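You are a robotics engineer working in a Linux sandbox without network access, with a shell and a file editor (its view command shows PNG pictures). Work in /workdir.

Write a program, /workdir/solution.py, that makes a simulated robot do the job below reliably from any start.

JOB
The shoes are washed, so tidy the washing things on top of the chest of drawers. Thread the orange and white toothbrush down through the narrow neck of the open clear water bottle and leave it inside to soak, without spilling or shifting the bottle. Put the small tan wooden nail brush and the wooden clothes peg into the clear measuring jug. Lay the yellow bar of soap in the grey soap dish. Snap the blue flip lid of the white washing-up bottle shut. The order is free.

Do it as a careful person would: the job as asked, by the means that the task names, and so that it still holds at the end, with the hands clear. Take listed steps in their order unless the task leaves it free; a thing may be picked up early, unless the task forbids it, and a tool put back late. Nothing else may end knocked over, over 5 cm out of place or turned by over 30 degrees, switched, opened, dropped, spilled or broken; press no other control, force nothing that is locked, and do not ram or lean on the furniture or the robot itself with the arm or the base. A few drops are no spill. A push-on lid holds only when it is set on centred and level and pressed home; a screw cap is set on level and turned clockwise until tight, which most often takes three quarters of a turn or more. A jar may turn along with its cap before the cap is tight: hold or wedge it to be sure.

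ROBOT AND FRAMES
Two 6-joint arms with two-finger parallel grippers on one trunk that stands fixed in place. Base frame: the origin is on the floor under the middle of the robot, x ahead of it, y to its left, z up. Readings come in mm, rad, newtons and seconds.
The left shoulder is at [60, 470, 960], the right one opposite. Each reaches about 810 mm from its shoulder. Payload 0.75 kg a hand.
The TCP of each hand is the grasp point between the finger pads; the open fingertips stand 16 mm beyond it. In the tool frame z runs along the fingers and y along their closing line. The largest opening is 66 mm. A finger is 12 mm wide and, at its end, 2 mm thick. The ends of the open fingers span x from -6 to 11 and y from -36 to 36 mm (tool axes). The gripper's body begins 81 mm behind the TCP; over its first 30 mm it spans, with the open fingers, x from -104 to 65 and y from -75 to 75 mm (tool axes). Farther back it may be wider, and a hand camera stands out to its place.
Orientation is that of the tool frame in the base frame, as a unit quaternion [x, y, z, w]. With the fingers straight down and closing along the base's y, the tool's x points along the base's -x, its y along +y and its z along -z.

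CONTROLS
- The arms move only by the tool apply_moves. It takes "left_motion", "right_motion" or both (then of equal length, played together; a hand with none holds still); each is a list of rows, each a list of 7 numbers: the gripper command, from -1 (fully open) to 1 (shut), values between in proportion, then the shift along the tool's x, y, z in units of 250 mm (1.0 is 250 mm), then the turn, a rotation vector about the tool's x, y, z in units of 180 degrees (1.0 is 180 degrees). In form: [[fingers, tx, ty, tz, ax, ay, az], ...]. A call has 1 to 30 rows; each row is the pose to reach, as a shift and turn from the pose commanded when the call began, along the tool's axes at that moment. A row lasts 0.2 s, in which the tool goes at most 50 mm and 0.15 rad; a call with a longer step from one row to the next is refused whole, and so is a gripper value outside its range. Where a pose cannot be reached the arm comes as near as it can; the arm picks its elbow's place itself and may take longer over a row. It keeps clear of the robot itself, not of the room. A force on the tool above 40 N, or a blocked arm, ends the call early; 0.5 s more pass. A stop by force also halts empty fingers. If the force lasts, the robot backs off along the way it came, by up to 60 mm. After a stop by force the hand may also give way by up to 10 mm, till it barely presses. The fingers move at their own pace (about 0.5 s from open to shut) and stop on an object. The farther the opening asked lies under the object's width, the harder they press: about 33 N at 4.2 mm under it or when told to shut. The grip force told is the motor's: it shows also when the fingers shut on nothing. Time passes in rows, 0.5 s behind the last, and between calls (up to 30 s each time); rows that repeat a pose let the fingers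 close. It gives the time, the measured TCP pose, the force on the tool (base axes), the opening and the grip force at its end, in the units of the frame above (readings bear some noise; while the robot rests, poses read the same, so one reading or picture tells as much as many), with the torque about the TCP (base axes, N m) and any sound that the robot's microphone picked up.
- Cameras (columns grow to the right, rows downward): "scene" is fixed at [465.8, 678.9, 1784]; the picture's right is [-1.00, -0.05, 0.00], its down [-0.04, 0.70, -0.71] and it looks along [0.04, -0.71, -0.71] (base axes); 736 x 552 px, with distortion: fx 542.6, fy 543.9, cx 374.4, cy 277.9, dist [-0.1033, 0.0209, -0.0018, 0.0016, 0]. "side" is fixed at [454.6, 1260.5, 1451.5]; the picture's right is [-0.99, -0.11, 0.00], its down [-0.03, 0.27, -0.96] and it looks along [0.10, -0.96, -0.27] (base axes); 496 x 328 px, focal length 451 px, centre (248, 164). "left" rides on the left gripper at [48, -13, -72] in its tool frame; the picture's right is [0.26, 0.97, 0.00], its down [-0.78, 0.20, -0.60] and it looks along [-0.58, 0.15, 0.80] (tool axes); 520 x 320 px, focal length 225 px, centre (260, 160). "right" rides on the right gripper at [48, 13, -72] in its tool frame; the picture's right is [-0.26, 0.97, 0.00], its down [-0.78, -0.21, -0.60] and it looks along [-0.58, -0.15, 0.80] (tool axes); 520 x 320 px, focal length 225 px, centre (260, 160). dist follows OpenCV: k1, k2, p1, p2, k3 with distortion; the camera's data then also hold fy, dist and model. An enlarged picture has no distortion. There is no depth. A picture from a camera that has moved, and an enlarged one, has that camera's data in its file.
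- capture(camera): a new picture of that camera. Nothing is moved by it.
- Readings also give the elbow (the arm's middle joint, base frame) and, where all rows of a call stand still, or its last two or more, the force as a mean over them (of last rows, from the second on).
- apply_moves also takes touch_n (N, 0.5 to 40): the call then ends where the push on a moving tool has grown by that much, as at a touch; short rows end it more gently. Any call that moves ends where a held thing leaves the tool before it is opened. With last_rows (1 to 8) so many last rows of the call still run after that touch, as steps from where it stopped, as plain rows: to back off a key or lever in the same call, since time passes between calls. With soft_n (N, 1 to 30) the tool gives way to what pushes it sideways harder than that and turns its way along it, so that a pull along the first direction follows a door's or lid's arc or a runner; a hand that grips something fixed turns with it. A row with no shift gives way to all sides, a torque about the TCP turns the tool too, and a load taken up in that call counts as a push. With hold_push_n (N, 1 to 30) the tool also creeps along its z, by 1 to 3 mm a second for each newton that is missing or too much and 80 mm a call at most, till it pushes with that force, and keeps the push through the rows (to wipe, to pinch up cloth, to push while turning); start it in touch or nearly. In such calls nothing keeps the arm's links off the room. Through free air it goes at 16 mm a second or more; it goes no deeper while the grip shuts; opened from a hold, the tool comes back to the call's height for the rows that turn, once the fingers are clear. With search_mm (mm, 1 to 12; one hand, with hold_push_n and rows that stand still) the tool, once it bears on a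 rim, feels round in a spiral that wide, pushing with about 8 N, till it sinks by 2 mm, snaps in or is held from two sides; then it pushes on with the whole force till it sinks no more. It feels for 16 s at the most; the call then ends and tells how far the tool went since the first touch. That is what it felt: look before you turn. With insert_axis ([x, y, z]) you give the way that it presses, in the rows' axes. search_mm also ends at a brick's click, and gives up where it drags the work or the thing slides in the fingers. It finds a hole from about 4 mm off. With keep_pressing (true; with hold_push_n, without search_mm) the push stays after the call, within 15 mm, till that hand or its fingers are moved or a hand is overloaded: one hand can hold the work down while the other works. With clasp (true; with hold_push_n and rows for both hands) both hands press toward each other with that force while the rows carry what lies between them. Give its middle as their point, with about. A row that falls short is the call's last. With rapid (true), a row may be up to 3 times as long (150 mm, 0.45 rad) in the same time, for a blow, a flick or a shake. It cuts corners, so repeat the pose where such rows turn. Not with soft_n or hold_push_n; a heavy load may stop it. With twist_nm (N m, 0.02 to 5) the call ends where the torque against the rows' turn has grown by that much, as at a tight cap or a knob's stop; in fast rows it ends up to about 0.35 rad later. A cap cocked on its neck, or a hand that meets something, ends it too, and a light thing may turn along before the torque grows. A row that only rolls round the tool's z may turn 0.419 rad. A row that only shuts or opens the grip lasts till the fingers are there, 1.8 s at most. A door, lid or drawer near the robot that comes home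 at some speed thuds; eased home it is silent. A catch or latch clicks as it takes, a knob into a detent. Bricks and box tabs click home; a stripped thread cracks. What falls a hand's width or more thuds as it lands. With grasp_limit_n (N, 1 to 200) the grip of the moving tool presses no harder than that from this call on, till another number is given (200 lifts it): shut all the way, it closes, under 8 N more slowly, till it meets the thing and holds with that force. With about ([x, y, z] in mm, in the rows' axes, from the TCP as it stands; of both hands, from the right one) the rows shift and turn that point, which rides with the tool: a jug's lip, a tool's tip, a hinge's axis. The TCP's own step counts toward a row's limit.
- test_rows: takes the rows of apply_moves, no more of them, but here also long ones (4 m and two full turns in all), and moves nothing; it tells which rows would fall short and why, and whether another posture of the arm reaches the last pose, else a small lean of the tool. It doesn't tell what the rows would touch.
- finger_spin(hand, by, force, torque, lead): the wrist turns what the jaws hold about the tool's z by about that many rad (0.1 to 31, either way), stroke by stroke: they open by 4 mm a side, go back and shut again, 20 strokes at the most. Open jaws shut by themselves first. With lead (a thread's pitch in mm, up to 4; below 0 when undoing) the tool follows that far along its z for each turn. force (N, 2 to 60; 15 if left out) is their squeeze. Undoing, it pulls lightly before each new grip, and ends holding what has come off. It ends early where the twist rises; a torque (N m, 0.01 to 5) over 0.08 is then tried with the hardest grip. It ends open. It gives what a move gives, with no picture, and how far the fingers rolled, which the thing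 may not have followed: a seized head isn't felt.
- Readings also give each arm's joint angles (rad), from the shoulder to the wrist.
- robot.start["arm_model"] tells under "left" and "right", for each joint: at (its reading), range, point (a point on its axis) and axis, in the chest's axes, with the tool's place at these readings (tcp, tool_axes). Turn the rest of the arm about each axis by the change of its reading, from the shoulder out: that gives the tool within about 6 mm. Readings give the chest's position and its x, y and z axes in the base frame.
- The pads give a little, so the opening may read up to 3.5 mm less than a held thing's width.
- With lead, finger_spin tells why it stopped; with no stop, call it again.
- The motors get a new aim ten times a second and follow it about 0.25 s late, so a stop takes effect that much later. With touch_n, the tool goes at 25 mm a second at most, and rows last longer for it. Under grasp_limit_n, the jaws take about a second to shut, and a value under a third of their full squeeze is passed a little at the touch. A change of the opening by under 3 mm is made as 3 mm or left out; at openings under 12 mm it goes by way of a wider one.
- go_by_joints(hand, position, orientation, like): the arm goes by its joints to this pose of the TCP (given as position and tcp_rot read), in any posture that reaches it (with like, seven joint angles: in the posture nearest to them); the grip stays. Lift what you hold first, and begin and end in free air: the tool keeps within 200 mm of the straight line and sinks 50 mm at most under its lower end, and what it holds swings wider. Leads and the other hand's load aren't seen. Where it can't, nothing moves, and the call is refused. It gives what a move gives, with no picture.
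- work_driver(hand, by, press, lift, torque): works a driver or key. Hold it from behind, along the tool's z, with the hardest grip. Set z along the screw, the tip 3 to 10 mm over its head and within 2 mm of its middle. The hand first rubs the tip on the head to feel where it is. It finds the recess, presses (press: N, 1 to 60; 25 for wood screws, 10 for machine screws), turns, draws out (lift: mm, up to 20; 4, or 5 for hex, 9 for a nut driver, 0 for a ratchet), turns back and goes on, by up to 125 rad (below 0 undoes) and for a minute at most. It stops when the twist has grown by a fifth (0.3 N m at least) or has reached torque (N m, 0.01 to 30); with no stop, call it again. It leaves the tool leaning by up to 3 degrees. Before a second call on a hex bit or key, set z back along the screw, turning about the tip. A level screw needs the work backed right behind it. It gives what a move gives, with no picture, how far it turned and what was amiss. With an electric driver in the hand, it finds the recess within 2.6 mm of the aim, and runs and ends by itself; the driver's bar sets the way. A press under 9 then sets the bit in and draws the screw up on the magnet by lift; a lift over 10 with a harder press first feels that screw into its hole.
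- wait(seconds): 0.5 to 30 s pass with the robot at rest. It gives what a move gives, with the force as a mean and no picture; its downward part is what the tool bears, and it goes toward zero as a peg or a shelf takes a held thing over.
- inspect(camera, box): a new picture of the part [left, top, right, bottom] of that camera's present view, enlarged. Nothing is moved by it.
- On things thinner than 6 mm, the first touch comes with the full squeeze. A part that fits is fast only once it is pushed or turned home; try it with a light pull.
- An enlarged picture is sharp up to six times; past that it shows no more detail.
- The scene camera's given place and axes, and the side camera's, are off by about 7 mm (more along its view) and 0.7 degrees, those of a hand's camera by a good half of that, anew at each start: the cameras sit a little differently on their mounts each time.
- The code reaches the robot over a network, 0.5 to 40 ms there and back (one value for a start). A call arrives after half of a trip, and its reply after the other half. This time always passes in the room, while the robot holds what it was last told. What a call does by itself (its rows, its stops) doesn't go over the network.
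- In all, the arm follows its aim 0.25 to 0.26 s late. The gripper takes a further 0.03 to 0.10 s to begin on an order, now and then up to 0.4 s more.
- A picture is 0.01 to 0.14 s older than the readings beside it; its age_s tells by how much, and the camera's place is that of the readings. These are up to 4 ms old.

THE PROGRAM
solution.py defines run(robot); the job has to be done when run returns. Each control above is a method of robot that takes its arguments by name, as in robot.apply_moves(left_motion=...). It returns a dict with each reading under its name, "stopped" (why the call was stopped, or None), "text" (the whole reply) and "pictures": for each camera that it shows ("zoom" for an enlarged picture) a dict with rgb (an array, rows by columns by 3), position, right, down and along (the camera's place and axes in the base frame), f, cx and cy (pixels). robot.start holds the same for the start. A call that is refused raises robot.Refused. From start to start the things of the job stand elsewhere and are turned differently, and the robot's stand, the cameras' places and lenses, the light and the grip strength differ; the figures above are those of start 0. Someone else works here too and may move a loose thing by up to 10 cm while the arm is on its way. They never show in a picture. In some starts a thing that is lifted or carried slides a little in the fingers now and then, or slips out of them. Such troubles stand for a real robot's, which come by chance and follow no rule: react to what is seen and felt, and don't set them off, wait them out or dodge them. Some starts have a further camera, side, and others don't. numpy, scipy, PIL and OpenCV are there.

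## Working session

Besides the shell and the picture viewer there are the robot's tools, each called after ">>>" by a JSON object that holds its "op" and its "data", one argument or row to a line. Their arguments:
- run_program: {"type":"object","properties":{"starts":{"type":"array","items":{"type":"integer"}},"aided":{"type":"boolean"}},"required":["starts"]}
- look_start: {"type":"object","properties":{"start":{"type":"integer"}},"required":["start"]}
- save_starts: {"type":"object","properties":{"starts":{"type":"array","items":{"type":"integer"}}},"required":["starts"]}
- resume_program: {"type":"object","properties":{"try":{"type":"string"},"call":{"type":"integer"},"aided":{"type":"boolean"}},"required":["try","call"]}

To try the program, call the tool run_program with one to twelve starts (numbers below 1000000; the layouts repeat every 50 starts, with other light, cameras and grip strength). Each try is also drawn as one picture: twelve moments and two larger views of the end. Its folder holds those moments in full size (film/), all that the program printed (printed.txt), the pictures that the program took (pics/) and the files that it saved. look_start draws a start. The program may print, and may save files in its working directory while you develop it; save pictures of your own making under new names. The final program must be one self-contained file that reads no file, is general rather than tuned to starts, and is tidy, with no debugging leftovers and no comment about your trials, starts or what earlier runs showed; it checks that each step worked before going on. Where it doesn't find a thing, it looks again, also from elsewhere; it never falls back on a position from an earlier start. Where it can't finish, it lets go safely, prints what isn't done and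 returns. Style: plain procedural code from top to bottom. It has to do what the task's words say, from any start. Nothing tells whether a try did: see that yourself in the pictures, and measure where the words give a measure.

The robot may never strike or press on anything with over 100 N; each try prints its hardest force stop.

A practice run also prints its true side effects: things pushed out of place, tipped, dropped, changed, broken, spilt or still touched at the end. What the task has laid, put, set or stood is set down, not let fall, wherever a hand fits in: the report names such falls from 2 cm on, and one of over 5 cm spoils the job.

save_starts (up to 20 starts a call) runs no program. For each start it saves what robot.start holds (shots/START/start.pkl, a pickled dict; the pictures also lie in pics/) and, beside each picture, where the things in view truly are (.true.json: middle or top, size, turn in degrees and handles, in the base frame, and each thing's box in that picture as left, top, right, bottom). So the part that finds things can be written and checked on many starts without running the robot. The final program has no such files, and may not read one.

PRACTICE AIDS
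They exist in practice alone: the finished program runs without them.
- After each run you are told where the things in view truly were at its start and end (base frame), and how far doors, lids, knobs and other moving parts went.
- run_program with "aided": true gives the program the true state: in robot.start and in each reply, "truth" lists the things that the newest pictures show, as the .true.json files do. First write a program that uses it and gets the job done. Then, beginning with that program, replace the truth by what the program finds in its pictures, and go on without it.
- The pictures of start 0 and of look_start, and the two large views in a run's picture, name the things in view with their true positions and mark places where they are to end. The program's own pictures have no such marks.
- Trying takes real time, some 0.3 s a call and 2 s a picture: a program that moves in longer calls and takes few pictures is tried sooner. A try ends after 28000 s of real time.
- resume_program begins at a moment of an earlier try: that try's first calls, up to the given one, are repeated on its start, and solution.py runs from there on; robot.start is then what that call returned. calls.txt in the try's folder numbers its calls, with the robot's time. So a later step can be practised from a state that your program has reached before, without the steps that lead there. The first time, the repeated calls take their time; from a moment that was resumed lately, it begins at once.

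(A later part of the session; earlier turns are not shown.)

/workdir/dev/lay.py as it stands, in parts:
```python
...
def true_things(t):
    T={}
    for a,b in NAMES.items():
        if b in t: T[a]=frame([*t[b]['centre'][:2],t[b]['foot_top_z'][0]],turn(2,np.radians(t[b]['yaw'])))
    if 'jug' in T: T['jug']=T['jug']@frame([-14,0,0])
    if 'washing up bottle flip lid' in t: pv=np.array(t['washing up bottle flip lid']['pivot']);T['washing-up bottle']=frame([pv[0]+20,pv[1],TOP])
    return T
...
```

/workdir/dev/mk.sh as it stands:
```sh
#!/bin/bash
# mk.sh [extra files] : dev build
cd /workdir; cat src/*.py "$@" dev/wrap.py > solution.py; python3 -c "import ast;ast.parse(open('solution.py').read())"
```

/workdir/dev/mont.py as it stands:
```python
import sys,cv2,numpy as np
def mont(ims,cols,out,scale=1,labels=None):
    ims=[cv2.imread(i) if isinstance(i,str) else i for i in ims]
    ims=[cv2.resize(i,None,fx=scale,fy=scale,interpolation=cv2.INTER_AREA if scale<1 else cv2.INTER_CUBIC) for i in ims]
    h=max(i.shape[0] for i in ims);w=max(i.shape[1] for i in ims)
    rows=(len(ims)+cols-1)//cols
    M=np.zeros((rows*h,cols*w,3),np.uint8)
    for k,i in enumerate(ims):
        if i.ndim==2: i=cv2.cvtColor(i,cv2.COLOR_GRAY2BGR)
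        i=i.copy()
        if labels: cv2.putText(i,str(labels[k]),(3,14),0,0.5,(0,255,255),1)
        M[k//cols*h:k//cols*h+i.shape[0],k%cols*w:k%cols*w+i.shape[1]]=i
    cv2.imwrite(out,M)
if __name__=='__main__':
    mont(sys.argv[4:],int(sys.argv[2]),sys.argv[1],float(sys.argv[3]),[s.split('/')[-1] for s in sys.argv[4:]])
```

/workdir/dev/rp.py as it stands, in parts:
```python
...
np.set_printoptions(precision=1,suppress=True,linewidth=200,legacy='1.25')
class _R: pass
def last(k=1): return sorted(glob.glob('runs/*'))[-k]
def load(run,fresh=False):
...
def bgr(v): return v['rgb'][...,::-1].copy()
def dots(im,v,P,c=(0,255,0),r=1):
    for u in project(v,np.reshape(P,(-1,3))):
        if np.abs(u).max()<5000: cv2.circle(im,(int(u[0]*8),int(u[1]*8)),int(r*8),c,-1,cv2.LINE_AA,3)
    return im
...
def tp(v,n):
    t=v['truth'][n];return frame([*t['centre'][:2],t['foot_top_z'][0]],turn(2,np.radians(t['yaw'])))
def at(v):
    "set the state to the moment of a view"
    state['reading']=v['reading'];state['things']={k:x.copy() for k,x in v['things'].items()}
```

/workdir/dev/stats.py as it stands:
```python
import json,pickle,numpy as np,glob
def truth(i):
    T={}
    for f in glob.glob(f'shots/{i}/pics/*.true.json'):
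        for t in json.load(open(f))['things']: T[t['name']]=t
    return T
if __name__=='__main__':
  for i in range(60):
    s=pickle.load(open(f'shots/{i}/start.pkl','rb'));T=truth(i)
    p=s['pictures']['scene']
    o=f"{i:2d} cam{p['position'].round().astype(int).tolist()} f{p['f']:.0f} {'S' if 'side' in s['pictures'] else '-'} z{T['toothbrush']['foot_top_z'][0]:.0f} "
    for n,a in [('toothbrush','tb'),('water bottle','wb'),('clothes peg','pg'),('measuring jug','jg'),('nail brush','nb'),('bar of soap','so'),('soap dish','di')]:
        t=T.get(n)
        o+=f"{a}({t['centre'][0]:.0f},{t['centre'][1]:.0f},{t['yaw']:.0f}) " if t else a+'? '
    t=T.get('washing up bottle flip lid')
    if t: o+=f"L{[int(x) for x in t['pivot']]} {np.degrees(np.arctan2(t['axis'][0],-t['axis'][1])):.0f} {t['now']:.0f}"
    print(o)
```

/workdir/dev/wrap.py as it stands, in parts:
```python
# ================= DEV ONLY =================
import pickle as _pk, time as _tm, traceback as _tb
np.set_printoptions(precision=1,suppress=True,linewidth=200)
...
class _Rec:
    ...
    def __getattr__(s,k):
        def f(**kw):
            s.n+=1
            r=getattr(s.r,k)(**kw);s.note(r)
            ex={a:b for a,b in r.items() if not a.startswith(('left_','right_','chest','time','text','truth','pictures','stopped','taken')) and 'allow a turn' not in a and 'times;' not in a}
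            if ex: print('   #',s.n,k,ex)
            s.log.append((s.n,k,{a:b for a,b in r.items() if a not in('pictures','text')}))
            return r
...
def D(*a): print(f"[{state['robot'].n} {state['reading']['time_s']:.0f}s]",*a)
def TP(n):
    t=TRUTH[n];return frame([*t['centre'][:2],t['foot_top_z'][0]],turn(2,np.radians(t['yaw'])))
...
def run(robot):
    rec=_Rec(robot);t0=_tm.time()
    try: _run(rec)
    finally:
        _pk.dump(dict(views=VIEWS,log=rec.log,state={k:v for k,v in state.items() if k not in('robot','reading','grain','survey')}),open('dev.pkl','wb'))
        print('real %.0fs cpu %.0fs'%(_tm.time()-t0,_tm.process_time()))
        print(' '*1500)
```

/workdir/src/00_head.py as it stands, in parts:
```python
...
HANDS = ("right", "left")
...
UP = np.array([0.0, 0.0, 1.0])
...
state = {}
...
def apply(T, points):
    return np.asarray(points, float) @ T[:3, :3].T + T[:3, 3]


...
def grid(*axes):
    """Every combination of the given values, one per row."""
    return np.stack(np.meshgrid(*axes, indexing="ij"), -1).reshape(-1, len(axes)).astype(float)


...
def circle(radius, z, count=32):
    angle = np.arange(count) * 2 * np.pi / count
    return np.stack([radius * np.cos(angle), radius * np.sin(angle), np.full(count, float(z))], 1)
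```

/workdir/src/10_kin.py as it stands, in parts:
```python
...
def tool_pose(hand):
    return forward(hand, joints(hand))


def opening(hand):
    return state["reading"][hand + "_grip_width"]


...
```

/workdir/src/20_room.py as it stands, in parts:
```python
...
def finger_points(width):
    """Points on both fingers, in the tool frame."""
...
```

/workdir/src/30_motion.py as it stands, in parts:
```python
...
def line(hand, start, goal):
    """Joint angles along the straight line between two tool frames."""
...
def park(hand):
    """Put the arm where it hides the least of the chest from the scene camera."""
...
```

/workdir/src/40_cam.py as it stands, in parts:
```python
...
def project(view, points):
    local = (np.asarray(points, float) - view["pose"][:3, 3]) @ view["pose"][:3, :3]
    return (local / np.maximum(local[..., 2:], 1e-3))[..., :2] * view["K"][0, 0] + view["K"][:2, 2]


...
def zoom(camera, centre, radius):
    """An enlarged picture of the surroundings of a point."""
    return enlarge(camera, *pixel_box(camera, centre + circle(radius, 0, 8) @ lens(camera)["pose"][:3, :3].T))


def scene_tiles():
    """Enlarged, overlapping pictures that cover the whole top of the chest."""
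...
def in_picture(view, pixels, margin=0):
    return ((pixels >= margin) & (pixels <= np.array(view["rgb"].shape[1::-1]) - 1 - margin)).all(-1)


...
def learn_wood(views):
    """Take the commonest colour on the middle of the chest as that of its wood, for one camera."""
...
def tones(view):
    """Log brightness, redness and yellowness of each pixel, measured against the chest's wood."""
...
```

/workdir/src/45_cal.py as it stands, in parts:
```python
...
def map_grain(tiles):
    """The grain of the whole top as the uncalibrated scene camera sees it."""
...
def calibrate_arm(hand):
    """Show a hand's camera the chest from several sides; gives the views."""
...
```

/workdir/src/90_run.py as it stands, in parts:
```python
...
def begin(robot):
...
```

```bash
cd /workdir && cat > /tmp/t.py <<'E'
import sys;sys.path.insert(0,'/workdir/dev')
from rp import *
ims=[];L=[]
for run,ns in(('009_start4',(79,137,148)),('009_start11',(81,134,144))):
    V={v['n']:v for v in load(run)}
    print({k:np.r_[np.degrees(e[:-6]),e[-6:-3],np.degrees(e[-3:])] for k,e in state['errors'].items()})
    for n in ns:
        v=V[n];at(v);im=bgr(v);dots(im,v,apply(tool_pose('right'),finger_points(opening('right'))))
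        dots(im,v,apply(tp(V[44],'water bottle'),circle(12.5,213)),(0,0,255));dots(im,v,apply(tp(V[44],'soap dish'),grid([-62,0,62],[-45,0,45],[24])),(0,0,255),2)
        ims.append(im);L.append(n)
mont(ims,3,'v/a.png',.75,L)
E
python3 /tmp/t.py
```

```text
{'scene': array([ 6. , -3.7, -8. ,  0.5,  0.4,  0.1]), 'right': array([ 1. ,  0. ,  0.1, -3.8, -0. ,  3.9, -0.8, -3.8,  7.2, -0.3, -0.4, -0.1]), 'left': array([ 0.5,  0. , -0.1, -2.4, -0.6, -0.6, -2.2, -1.7, -1.2, -0. , -0.1, -0. ])}
{'scene': array([-4.8, -0.5, -5.7,  0.5,  0.8,  0.4]), 'right': array([-1.7, -0.2,  0.4,  3.1,  2.3,  3.1,  2.7, -1.7, -2.1,  0. , -0. ,  0.1]), 'left': array([-0.1, -0.5,  0.8, -1.5, -1.5,  0. ,  0.8,  1.4,  0.9, -0.1, -0. , -0. ])}
```

View /workdir/v/a.png

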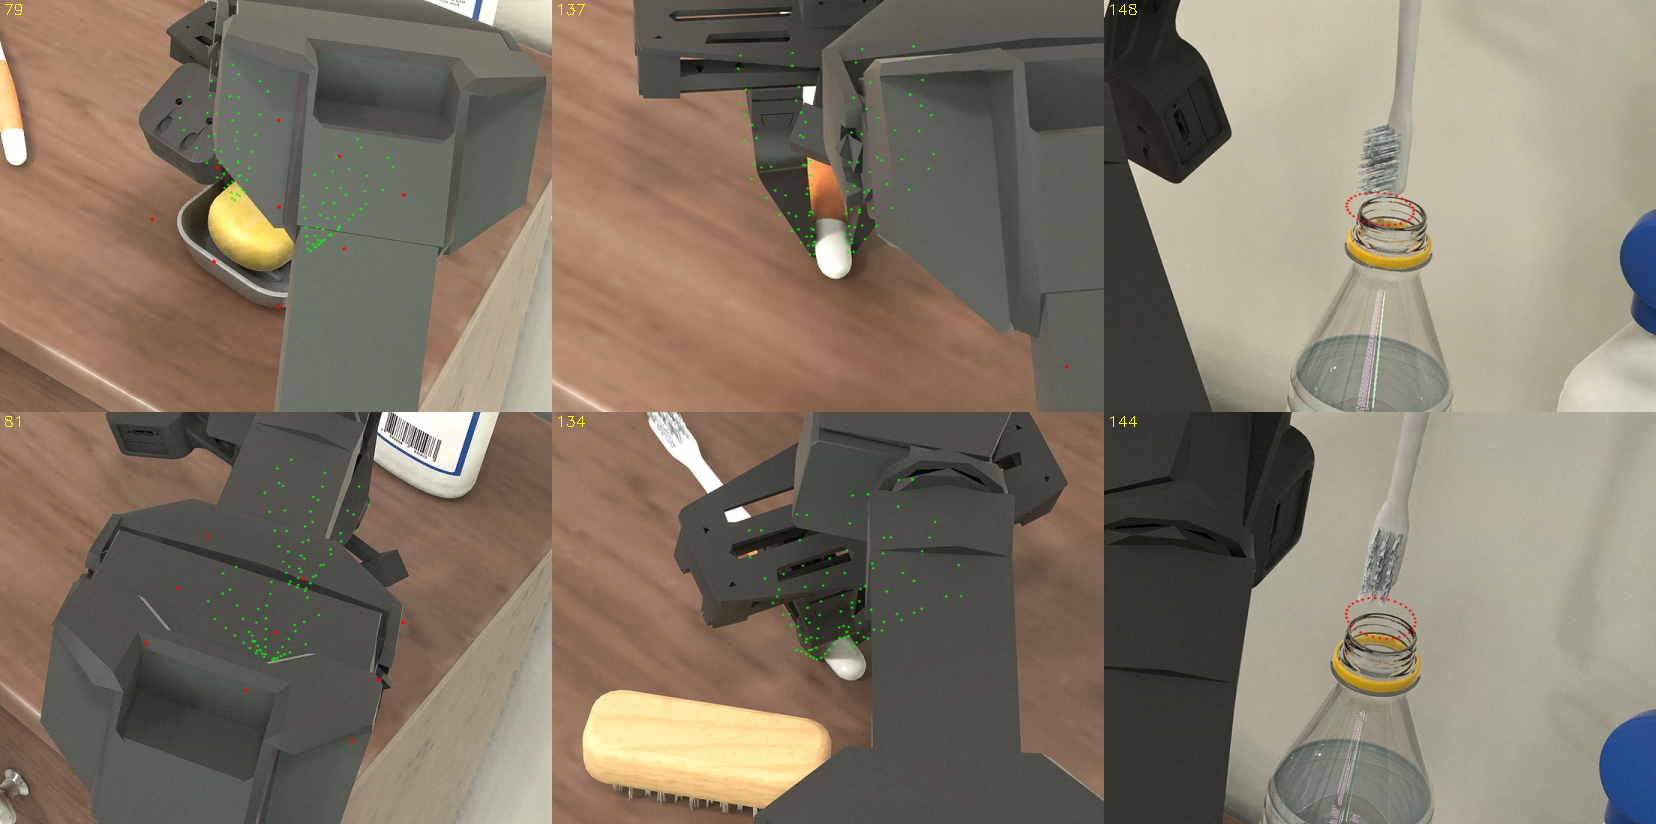

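```bash
cd /workdir && python3 - <<'E'
s=open('dev/wrap.py').read()
s=s.replace("import pickle as _pk,","import sys as _sys, pickle as _pk,")
s=s.replace("    rec=_Rec(robot);t0=_tm.time()\n","    rec=_Rec(robot);t0=_tm.time();out=_sys.stdout;_sys.stdout=open('log.txt','w',1)\n")
s=s.replace("        print('real %.0fs","        _sys.stdout.close();_sys.stdout=out\n        print(*open('log.txt').readlines()[-1:],'real %.0fs").replace("        print(' '*1500)\n","")
s=s.replace("and 'times;' not in a}","and 'times;' not in a and a!='stops so far'}")
open('dev/wrap.py','w').write(s)
E
cat > dev/t6.py <<'E'
def run(robot):
    begin(robot)
    for h in HANDS: park(h)
    tiles=scene_tiles();learn_wood(tiles);map_grain(tiles)
    for h in HANDS: calibrate_arm(h)
    D(np.array([m['misfit'] for m in state['matches']]))
    zoom('scene',TP('water bottle')[:3,3]+200*UP,40)
E
dev/mk.sh dev/t6.py
```

```text
(no output)
```

>>> {"op": "run_program", "data": {
  "starts": [12,47,6,7,20,22,14,37],
  "aided": true
}}

```text
start 12: the program ran to its end; ended at 90 s after 39 calls; force stops 0; side effects: none; picture: runs/010_start12/film.png
truly, at the start (base frame, mm): toothbrush middle [465.0, -125.0, 868.0], turned -166.0 degrees; water bottle middle [651.0, -133.0, 966.0], turned 68.0 degrees; clothes peg middle [382.0, 178.0, 865.0], turned 124.0 degrees; measuring jug middle [621.0, 105.0, 932.0], turned -60.0 degrees; nail brush middle [397.0, -33.0, 877.0], turned 134.0 degrees; washing up bottle flip lid middle [600.0, -300.0, 1074.0], turned to 150.0 degrees (shut 0.0, open 150.0); bar of soap middle [354.0, -255.0, 875.0], turned -106.0 degrees; soap dish middle [491.0, -333.0, 872.0], turned -32.0 degrees; washing up bottle middle [640.0, -300.0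, 963.0], turned 90.0 degrees; light switch rocker middle [736.0, -480.0, 1243.0], turned to 7.0 degrees (shut -7.0, open 7.0)
truly, at the end (base frame, mm): toothbrush middle [465.0, -125.0, 868.0], turned -166.0 degrees; water bottle middle [651.0, -133.0, 966.0], turned 68.0 degrees; clothes peg middle [382.0, 178.0, 865.0], turned 124.0 degrees; measuring jug middle [621.0, 105.0, 932.0], turned -60.0 degrees; nail brush middle [397.0, -33.0, 877.0], turned 134.0 degrees; washing up bottle flip lid middle [600.0, -300.0, 1074.0], turned to 150.0 degrees (shut 0.0, open 150.0); bar of soap middle [354.0, -255.0, 875.0], turned -106.0 degrees; soap dish middle [491.0, -333.0, 872.0], turned -32.0 degrees; washing up bottle middle [640.0, -300.0, 963.0], turned 90.0 degrees
truly, parts that move: washing up bottle flip lid turns from 0 (shut) to 150 (open) degrees: 150 at the start, 150 to 150 on the way, 150 at the end; light switch rocker turns from -7 (shut) to 7 (open) degrees: 7 at the start, 7 to 7 on the way, 7 at the end; top chest drawer slides from 0 (shut) to 313 (open) mm: 0 at the start, 0 to 0 on the way, 0 at the end
[38 81s] [0.5 0.6 0.5 1.2 1.  0.7 1.3 1.3 0.2 0.7 0.8 0.9]
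 real 150s cpu 19s

start 47: the program ran to its end; ended at 91 s after 39 calls; force stops 0; side effects: none; picture: runs/010_start47/film.png
truly, at the start (base frame, mm): toothbrush middle [385.0, -96.0, 868.0], turned -7.0 degrees; water bottle middle [631.0, -195.0, 966.0], turned -1.0 degrees; clothes peg middle [462.0, 209.0, 865.0], turned -119.0 degrees; measuring jug middle [587.0, 188.0, 932.0], turned 72.0 degrees; nail brush middle [345.0, 147.0, 877.0], turned 78.0 degrees; washing up bottle flip lid middle [600.0, -300.0, 1074.0], turned to 150.0 degrees (shut 0.0, open 150.0); bar of soap middle [489.0, -171.0, 875.0], turned -22.0 degrees; soap dish middle [467.0, -312.0, 872.0], turned -177.0 degrees; washing up bottle middle [640.0, -300.0, 963.0], turned 90.0 degrees; light switch rocker middle [736.0, -480.0, 1243.0], turned to 7.0 degrees (shut -7.0, open 7.0)
truly, at the end (base frame, mm): toothbrush middle [385.0, -96.0, 868.0], turned -7.0 degrees; water bottle middle [631.0, -195.0, 966.0], turned -1.0 degrees; clothes peg middle [462.0, 209.0, 865.0], turned -119.0 degrees; measuring jug middle [587.0, 188.0, 932.0], turned 72.0 degrees; nail brush middle [345.0, 147.0, 877.0], turned 78.0 degrees; washing up bottle flip lid middle [600.0, -300.0, 1074.0], turned to 150.0 degrees (shut 0.0, open 150.0); bar of soap middle [489.0, -171.0, 875.0], turned -22.0 degrees; soap dish middle [467.0, -312.0, 872.0], turned -177.0 degrees
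truly, parts that move: washing up bottle flip lid turns from 0 (shut) to 150 (open) degrees: 150 at the start, 150 to 150 on the way, 150 at the end; light switch rocker turns from -7 (shut) to 7 (open) degrees: 7 at the start, 7 to 7 on the way, 7 at the end; top chest drawer slides from 0 (shut) to 313 (open) mm: 0 at the start, 0 to 0 on the way, 0 at the end
[38 82s] [0.7 0.7 0.8 0.9 0.6 1.  1.6 1.1 1.5 1.3 1.2 1.3]
 real 145s cpu 20s

start 6: the program ran to its end; ended at 90 s after 39 calls; force stops 0; side effects: none; picture: runs/010_start6/film.png
truly, at the start (base frame, mm): toothbrush middle [595.0, -41.0, 868.0], turned -51.0 degrees; water bottle middle [702.0, -301.0, 966.0], turned 42.0 degrees; clothes peg middle [375.0, -18.0, 865.0], turned 15.0 degrees; measuring jug middle [613.0, 139.0, 932.0], turned 175.0 degrees; nail brush middle [365.0, -101.0, 877.0], turned -113.0 degrees; washing up bottle flip lid middle [600.0, -400.0, 1074.0], turned to 150.0 degrees (shut 0.0, open 150.0); bar of soap middle [361.0, -421.0, 875.0], turned -86.0 degrees; soap dish middle [401.0, -284.0, 872.0], turned 57.0 degrees; washing up bottle middle [640.0, -400.0, 963.0], turned 90.0 degrees
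truly, at the end (base frame, mm): toothbrush middle [595.0, -41.0, 868.0], turned -51.0 degrees; water bottle middle [702.0, -301.0, 966.0], turned 42.0 degrees; clothes peg middle [375.0, -18.0, 865.0], turned 15.0 degrees; measuring jug middle [613.0, 139.0, 932.0], turned 175.0 degrees; nail brush middle [365.0, -101.0, 877.0], turned -113.0 degrees; washing up bottle flip lid middle [600.0, -400.0, 1074.0], turned to 150.0 degrees (shut 0.0, open 150.0); bar of soap middle [361.0, -421.0, 875.0], turned -86.0 degrees; soap dish middle [401.0, -284.0, 872.0], turned 57.0 degrees; washing up bottle middle [640.0, -400.0, 963.0], turned 90.0 degrees
truly, parts that move: washing up bottle flip lid turns from 0 (shut) to 150 (open) degrees: 150 at the start, 150 to 150 on the way, 150 at the end; light switch rocker turns from -7 (shut) to 7 (open) degrees: 7 at the start, 7 to 7 on the way, 7 at the end; top chest drawer slides from 0 (shut) to 313 (open) mm: 0 at the start, 0 to 0 on the way, 0 at the end
[38 82s] [0.8 0.3 0.7 0.5 0.5 0.5 1.2 0.6 0.9 1.  1.1 1.2]
 real 134s cpu 19s

start 7: the program ran to its end; ended at 90 s after 41 calls; force stops 0; side effects: none; picture: runs/010_start7/film.png
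truly, at the start (base frame, mm): toothbrush middle [484.0, -23.0, 868.0], turned 26.0 degrees; water bottle middle [643.0, -83.0, 966.0], turned 39.0 degrees; clothes peg middle [418.0, 152.0, 865.0], turned -6.0 degrees; measuring jug middle [640.0, 293.0, 932.0], turned 8.0 degrees; nail brush middle [504.0, 147.0, 877.0], turned -105.0 degrees; washing up bottle flip lid middle [650.0, -250.0, 1074.0], turned to 150.0 degrees (shut 0.0, open 150.0); bar of soap middle [479.0, -120.0, 875.0], turned 1.0 degrees; soap dish middle [474.0, -273.0, 872.0], turned 125.0 degrees
truly, at the end (base frame, mm): toothbrush middle [484.0, -23.0, 868.0], turned 26.0 degrees; water bottle middle [643.0, -83.0, 966.0], turned 39.0 degrees; clothes peg middle [418.0, 152.0, 865.0], turned -6.0 degrees; measuring jug middle [640.0, 293.0, 932.0], turned 8.0 degrees; nail brush middle [504.0, 147.0, 877.0], turned -105.0 degrees; washing up bottle flip lid middle [650.0, -250.0, 1074.0], turned to 150.0 degrees (shut 0.0, open 150.0); bar of soap middle [479.0, -120.0, 875.0], turned 1.0 degrees; soap dish middle [474.0, -273.0, 872.0], turned 125.0 degrees
truly, parts that move: washing up bottle flip lid turns from 0 (shut) to 150 (open) degrees: 150 at the start, 150 to 150 on the way, 150 at the end; light switch rocker turns from -7 (shut) to 7 (open) degrees: 7 at the start, 7 to 7 on the way, 7 at the end; top chest drawer slides from 0 (shut) to 313 (open) mm: 0 at the start, 0 to 0 on the way, 0 at the end
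[40 81s] [1.4 0.9 1.5 1.2 1.8 1.5 0.3 1.  0.6 0.8 0.9 0.7]
 real 130s cpu 19s

start 20: the program ran to its end; ended at 89 s after 39 calls; force stops 0; side effects: none; picture: runs/010_start20/film.png
truly, at the start (base frame, mm): toothbrush middle [403.0, -26.0, 868.0], turned -9.0 degrees; water bottle middle [588.0, 18.0, 966.0], turned -5.0 degrees; clothes peg middle [455.0, 195.0, 865.0], turned 131.0 degrees; measuring jug middle [630.0, 225.0, 932.0], turned 68.0 degrees; nail brush middle [354.0, 95.0, 877.0], turned -31.0 degrees; washing up bottle flip lid middle [600.0, -300.0, 1074.0], turned to 150.0 degrees (shut 0.0, open 150.0); bar of soap middle [355.0, -173.0, 875.0], turned 93.0 degrees; soap dish middle [519.0, -250.0, 872.0], turned 136.0 degrees; washing up bottle middle [640.0, -300.0, 963.0], turned 90.0 degrees; light switch rocker middle [736.0, -480.0, 1243.0], turned to 7.0 degrees (shut -7.0, open 7.0)
truly, at the end (base frame, mm): toothbrush middle [403.0, -26.0, 868.0], turned -9.0 degrees; water bottle middle [588.0, 18.0, 966.0], turned -5.0 degrees; clothes peg middle [455.0, 195.0, 865.0], turned 131.0 degrees; measuring jug middle [630.0, 225.0, 932.0], turned 68.0 degrees; nail brush middle [354.0, 95.0, 877.0], turned -31.0 degrees; washing up bottle flip lid middle [600.0, -300.0, 1074.0], turned to 150.0 degrees (shut 0.0, open 150.0); bar of soap middle [355.0, -173.0, 875.0], turned 93.0 degrees; soap dish middle [519.0, -250.0, 872.0], turned 136.0 degrees; washing up bottle middle [640.0, -300.0, 963.0], turned 90.0 degrees
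truly, parts that move: washing up bottle flip lid turns from 0 (shut) to 150 (open) degrees: 150 at the start, 150 to 150 on the way, 150 at the end; light switch rocker turns from -7 (shut) to 7 (open) degrees: 7 at the start, 7 to 7 on the way, 7 at the end; top chest drawer slides from 0 (shut) to 313 (open) mm: 0 at the start, 0 to 0 on the way, 0 at the end
[38 81s] [1.2 1.2 1.4 1.  1.4 1.5 0.6 0.2 0.6 0.6 0.7 0.9]
 real 125s cpu 18s

start 22: the program ran to its end; ended at 91 s after 39 calls; force stops 0; side effects: none; picture: runs/010_start22/film.png
truly, at the start (base frame, mm): toothbrush middle [529.0, -145.0, 868.0], turned 81.0 degrees; water bottle middle [699.0, -238.0, 966.0], turned -172.0 degrees; clothes peg middle [374.0, 74.0, 865.0], turned -68.0 degrees; measuring jug middle [621.0, 78.0, 932.0], turned 18.0 degrees; nail brush middle [362.0, -137.0, 877.0], turned 55.0 degrees; washing up bottle flip lid middle [600.0, -400.0, 1074.0], turned to 150.0 degrees (shut 0.0, open 150.0); bar of soap middle [436.0, -284.0, 875.0], turned -4.0 degrees; soap dish middle [386.0, -394.0, 872.0], turned 3.0 degrees; washing up bottle middle [640.0, -400.0, 963.0], turned 90.0 degrees
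truly, at the end (base frame, mm): toothbrush middle [529.0, -145.0, 868.0], turned 81.0 degrees; water bottle middle [699.0, -238.0, 966.0], turned -172.0 degrees; clothes peg middle [374.0, 74.0, 865.0], turned -68.0 degrees; measuring jug middle [621.0, 78.0, 932.0], turned 18.0 degrees; nail brush middle [362.0, -137.0, 877.0], turned 55.0 degrees; washing up bottle flip lid middle [600.0, -400.0, 1074.0], turned to 150.0 degrees (shut 0.0, open 150.0); bar of soap middle [436.0, -284.0, 875.0], turned -4.0 degrees; soap dish middle [386.0, -394.0, 872.0], turned 3.0 degrees; washing up bottle middle [640.0, -400.0, 963.0], turned 90.0 degrees
truly, parts that move: washing up bottle flip lid turns from 0 (shut) to 150 (open) degrees: 150 at the start, 150 to 150 on the way, 150 at the end; light switch rocker turns from -7 (shut) to 7 (open) degrees: 7 at the start, 7 to 7 on the way, 7 at the end; top chest drawer slides from 0 (shut) to 313 (open) mm: 0 at the start, 0 to 0 on the way, 0 at the end
[38 83s] [0.5 0.3 0.7 0.6 0.5 0.3 0.5 0.6 0.4]
 real 147s cpu 19s

start 14: the program ran to its end; ended at 89 s after 39 calls; force stops 0; side effects: none; picture: runs/010_start14/film.png
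truly, at the start (base frame, mm): toothbrush middle [467.0, 86.0, 868.0], turned -81.0 degrees; water bottle middle [559.0, -14.0, 966.0], turned -72.0 degrees; clothes peg middle [371.0, 300.0, 865.0], turned 107.0 degrees; measuring jug middle [665.0, 192.0, 932.0], turned -18.0 degrees; nail brush middle [401.0, 118.0, 877.0], turned -74.0 degrees; washing up bottle flip lid middle [600.0, -200.0, 1074.0], turned to 150.0 degrees (shut 0.0, open 150.0); bar of soap middle [363.0, -188.0, 875.0], turned -136.0 degrees; soap dish middle [512.0, -199.0, 872.0], turned -145.0 degrees
truly, at the end (base frame, mm): toothbrush middle [467.0, 86.0, 868.0], turned -81.0 degrees; water bottle middle [559.0, -14.0, 966.0], turned -72.0 degrees; clothes peg middle [371.0, 300.0, 865.0], turned 107.0 degrees; measuring jug middle [665.0, 192.0, 932.0], turned -18.0 degrees; nail brush middle [401.0, 118.0, 877.0], turned -74.0 degrees; washing up bottle flip lid middle [600.0, -200.0, 1074.0], turned to 150.0 degrees (shut 0.0, open 150.0); bar of soap middle [363.0, -188.0, 875.0], turned -136.0 degrees; soap dish middle [512.0, -199.0, 872.0], turned -145.0 degrees
truly, parts that move: washing up bottle flip lid turns from 0 (shut) to 150 (open) degrees: 150 at the start, 150 to 150 on the way, 150 at the end; light switch rocker turns from -7 (shut) to 7 (open) degrees: 7 at the start, 7 to 7 on the way, 7 at the end; top chest drawer slides from 0 (shut) to 313 (open) mm: 0 at the start, 0 to 0 on the way, 0 at the end
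[38 80s] [0.6 0.7 0.6 0.8 0.6 0.8 0.8 0.9 1.  0.8 0.8 0.8]
 real 128s cpu 18s

start 37: the program ran to its end; ended at 90 s after 41 calls; force stops 0; side effects: none; picture: runs/010_start37/film.png
truly, at the start (base frame, mm): toothbrush middle [559.0, 4.0, 868.0], turned -176.0 degrees; water bottle middle [561.0, -154.0, 966.0], turned 100.0 degrees; clothes peg middle [504.0, 240.0, 865.0], turned -135.0 degrees; measuring jug middle [652.0, 195.0, 932.0], turned 161.0 degrees; nail brush middle [388.0, 124.0, 877.0], turned -103.0 degrees; washing up bottle flip lid middle [600.0, -300.0, 1074.0], turned to 150.0 degrees (shut 0.0, open 150.0); bar of soap middle [358.0, -92.0, 875.0], turned 81.0 degrees; soap dish middle [535.0, -332.0, 872.0], turned -2.0 degrees; washing up bottle middle [640.0, -300.0, 963.0], turned 90.0 degrees; light switch rocker middle [736.0, -480.0, 1243.0], turned to 7.0 degrees (shut -7.0, open 7.0)
truly, at the end (base frame, mm): toothbrush middle [559.0, 4.0, 868.0], turned -176.0 degrees; water bottle middle [561.0, -154.0, 966.0], turned 100.0 degrees; clothes peg middle [504.0, 240.0, 865.0], turned -135.0 degrees; measuring jug middle [652.0, 195.0, 932.0], turned 161.0 degrees; nail brush middle [388.0, 124.0, 877.0], turned -103.0 degrees; washing up bottle flip lid middle [600.0, -300.0, 1074.0], turned to 150.0 degrees (shut 0.0, open 150.0); bar of soap middle [358.0, -92.0, 875.0], turned 81.0 degrees; soap dish middle [535.0, -332.0, 872.0], turned -2.0 degrees
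truly, parts that move: washing up bottle flip lid turns from 0 (shut) to 150 (open) degrees: 150 at the start, 150 to 150 on the way, 150 at the end; light switch rocker turns from -7 (shut) to 7 (open) degrees: 7 at the start, 7 to 7 on the way, 7 at the end; top chest drawer slides from 0 (shut) to 313 (open) mm: 0 at the start, 0 to 0 on the way, 0 at the end
[40 82s] [0.1 0.1 0.9 1.3 0.8 0.9 0.9 0.8]
 real 133s cpu 17s
```

```bash
cd /workdir; cat >> dev/lay.py <<'E'
def start_of(run): return int(run.split('start')[1])
def first_things(V): 
    t={}
    for v in V[::-1]:
        if v['n']<42: t.update(v['truth'])
    return true_things(t)
E
cat > /tmp/t.py <<'E'
import sys;sys.path.insert(0,'/workdir/dev')
from lay import *
PT={'soap':('soap',grid([-25,0,25],[-12,12],[30]),(0,255,255)),'nail':('nail brush',grid([-30,0,30],[-6,6],[34]),(120,180,255)),'peg':('peg',grid([-25,-15,15,25],[-3.5,3.5],[8]),(0,120,140)),
'orange':('toothbrush',grid([-55,-35,-15],[0],[6]),(0,80,255)),'white':('toothbrush',grid([-82,10,20],[0],[5]),(255,255,255)),'dish':('dish',grid([-40,0,40],[-20,20],[14]),(160,160,160)),
'blue':('washing-up bottle',grid([-8,8],[-8,8],[200]),(255,60,0)),'jug':('jug',grid([-30,0,30],[-25,25],[3]),(255,0,255)),'cap':('cap',grid([-5,5],[-5,5],[8]),(0,255,0)),'wb':('water bottle',grid([-10,10],[-10,10],[10]),(255,255,0))}
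A=np.zeros((700,1500,3),np.uint8);B=np.zeros((300,1500,3),np.uint8);S={}
for run in sorted(glob.glob('runs/009*')+glob.glob('runs/010*')):
    V=load(run);T=first_things(V)
    for v in V:
        if v['n']>41: continue
        t=tones(v)
        for k,(n,P,c) in PT.items():
            u=project(v,apply(T[n],P));u=u[in_picture(v,u)].round().astype(int)
            for l,r,y in t[u[:,1],u[:,0]]:
                S.setdefault(k,[]).append((l,r,y))
                cv2.circle(A,(int(400+r*330),int(450-y*220)),1,c,-1);cv2.circle(A,(int(1150+l*250),int(450-y*220)),1,c,-1)
                cv2.circle(B,(int(600+r*1500),int(60-y*600)),1,c,-1) if abs(r)<.4 and r<.1 else 0
                cv2.circle(B,(int(1350+r*1500),int(150-l*110)),1,c,-1) if abs(r)<.4 else 0
for g in np.arange(-1.5,2,.5):
    cv2.line(A,(0,int(450-g*220)),(1500,int(450-g*220)),(60,60,60));cv2.line(A,(int(400+g*330),0),(int(400+g*330),700),(60,60,60));cv2.line(A,(int(1150+g*250),0),(int(1150+g*250),700),(60,60,60))
    cv2.putText(A,str(g),(0,int(450-g*220)),0,.4,(255,255,255));cv2.putText(A,'r%g'%g,(int(400+g*330),12),0,.4,(255,255,255));cv2.putText(A,'l%g'%g,(int(1150+g*250),25),0,.4,(255,255,255))
for g in np.arange(-.4,.1,.1):
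    for x in(600,1350):cv2.line(B,(int(x+g*1500),0),(int(x+g*1500),300),(60,60,60));cv2.putText(B,'r%.1f'%g,(int(x+g*1500),295),0,.4,(255,255,255))
    cv2.line(B,(0,int(60-g*600)),(700,int(60-g*600)),(60,60,60))
for g in(-1,-.5,0,.5,1):cv2.line(B,(750,int(150-g*110)),(1500,int(150-g*110)),(60,60,60))
cv2.imwrite('v/a.png',np.vstack([A,B]));np.set_printoptions(precision=2)
for k,s in S.items():
    s=np.array(s);s=s[(s[:,0]>-.4)|(k=='blue')];print(k,*np.percentile(s,[15,50,90],axis=0).T)
E
python3 /tmp/t.py
```

```text
Traceback (most recent call last):
  File "/tmp/t.py", line 13, in <module>
    u=project(v,apply(T[n],P));u=u[in_picture(v,u)].round().astype(int)
                      ~^^^
KeyError: 'cap'
```

View /workdir/v/a.png

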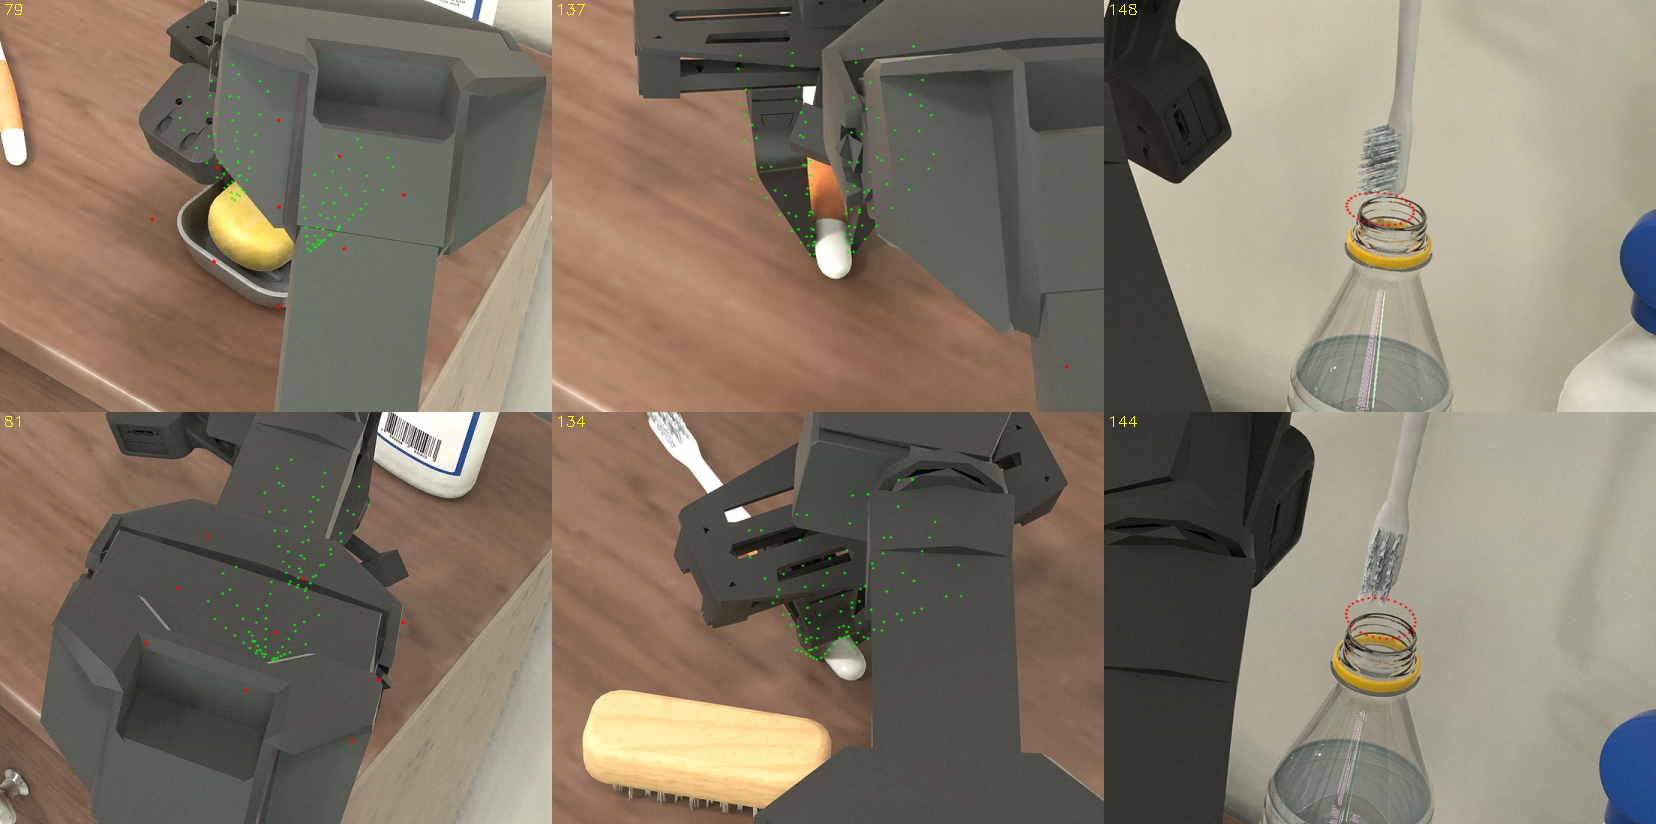

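```bash
cd /workdir && sed -i 's/            u=project(v,apply(T\[n\],P))/            if n not in T: continue\n&/' /tmp/t.py && sed -i 's/^class _R: pass/class _R: pass\nfor _f in glob.glob("v\/[ab].png"): os.remove(_f)/' dev/rp.py && python3 /tmp/t.py
```

```text
nail [0.67 0.75 0.81] [-0.07 -0.03 -0.02] [0.15 0.19 0.21]
peg [-0.02  0.39  0.63] [-0.04 -0.01  0.04] [0.11 0.18 0.29]
orange [0.16 0.54 0.64] [0.19 0.26 0.31] [0.22 0.33 0.4 ]
white [0.22 0.79 0.96] [-0.24 -0.22 -0.08] [-0.16 -0.15 -0.05]
jug [0.05 0.14 0.25] [-0.21 -0.19 -0.15] [-0.1  -0.09 -0.07]
soap [0.66 0.83 0.91] [-0.15 -0.11 -0.09] [0.29 0.42 0.53]
cap [0.32 0.72 0.88] [-0.17 -0.04 -0.01] [0.37 0.93 1.34]
wb [0.19 0.46 0.65] [-0.26 -0.24 -0.17] [-0.13 -0.12 -0.09]
dish [0.09 0.21 0.33] [-0.27 -0.25 -0.24] [-0.2  -0.19 -0.18]
blue [-1.04 -0.53 -0.06] [-0.75 -0.45 -0.24] [-0.74 -0.52 -0.07]
```

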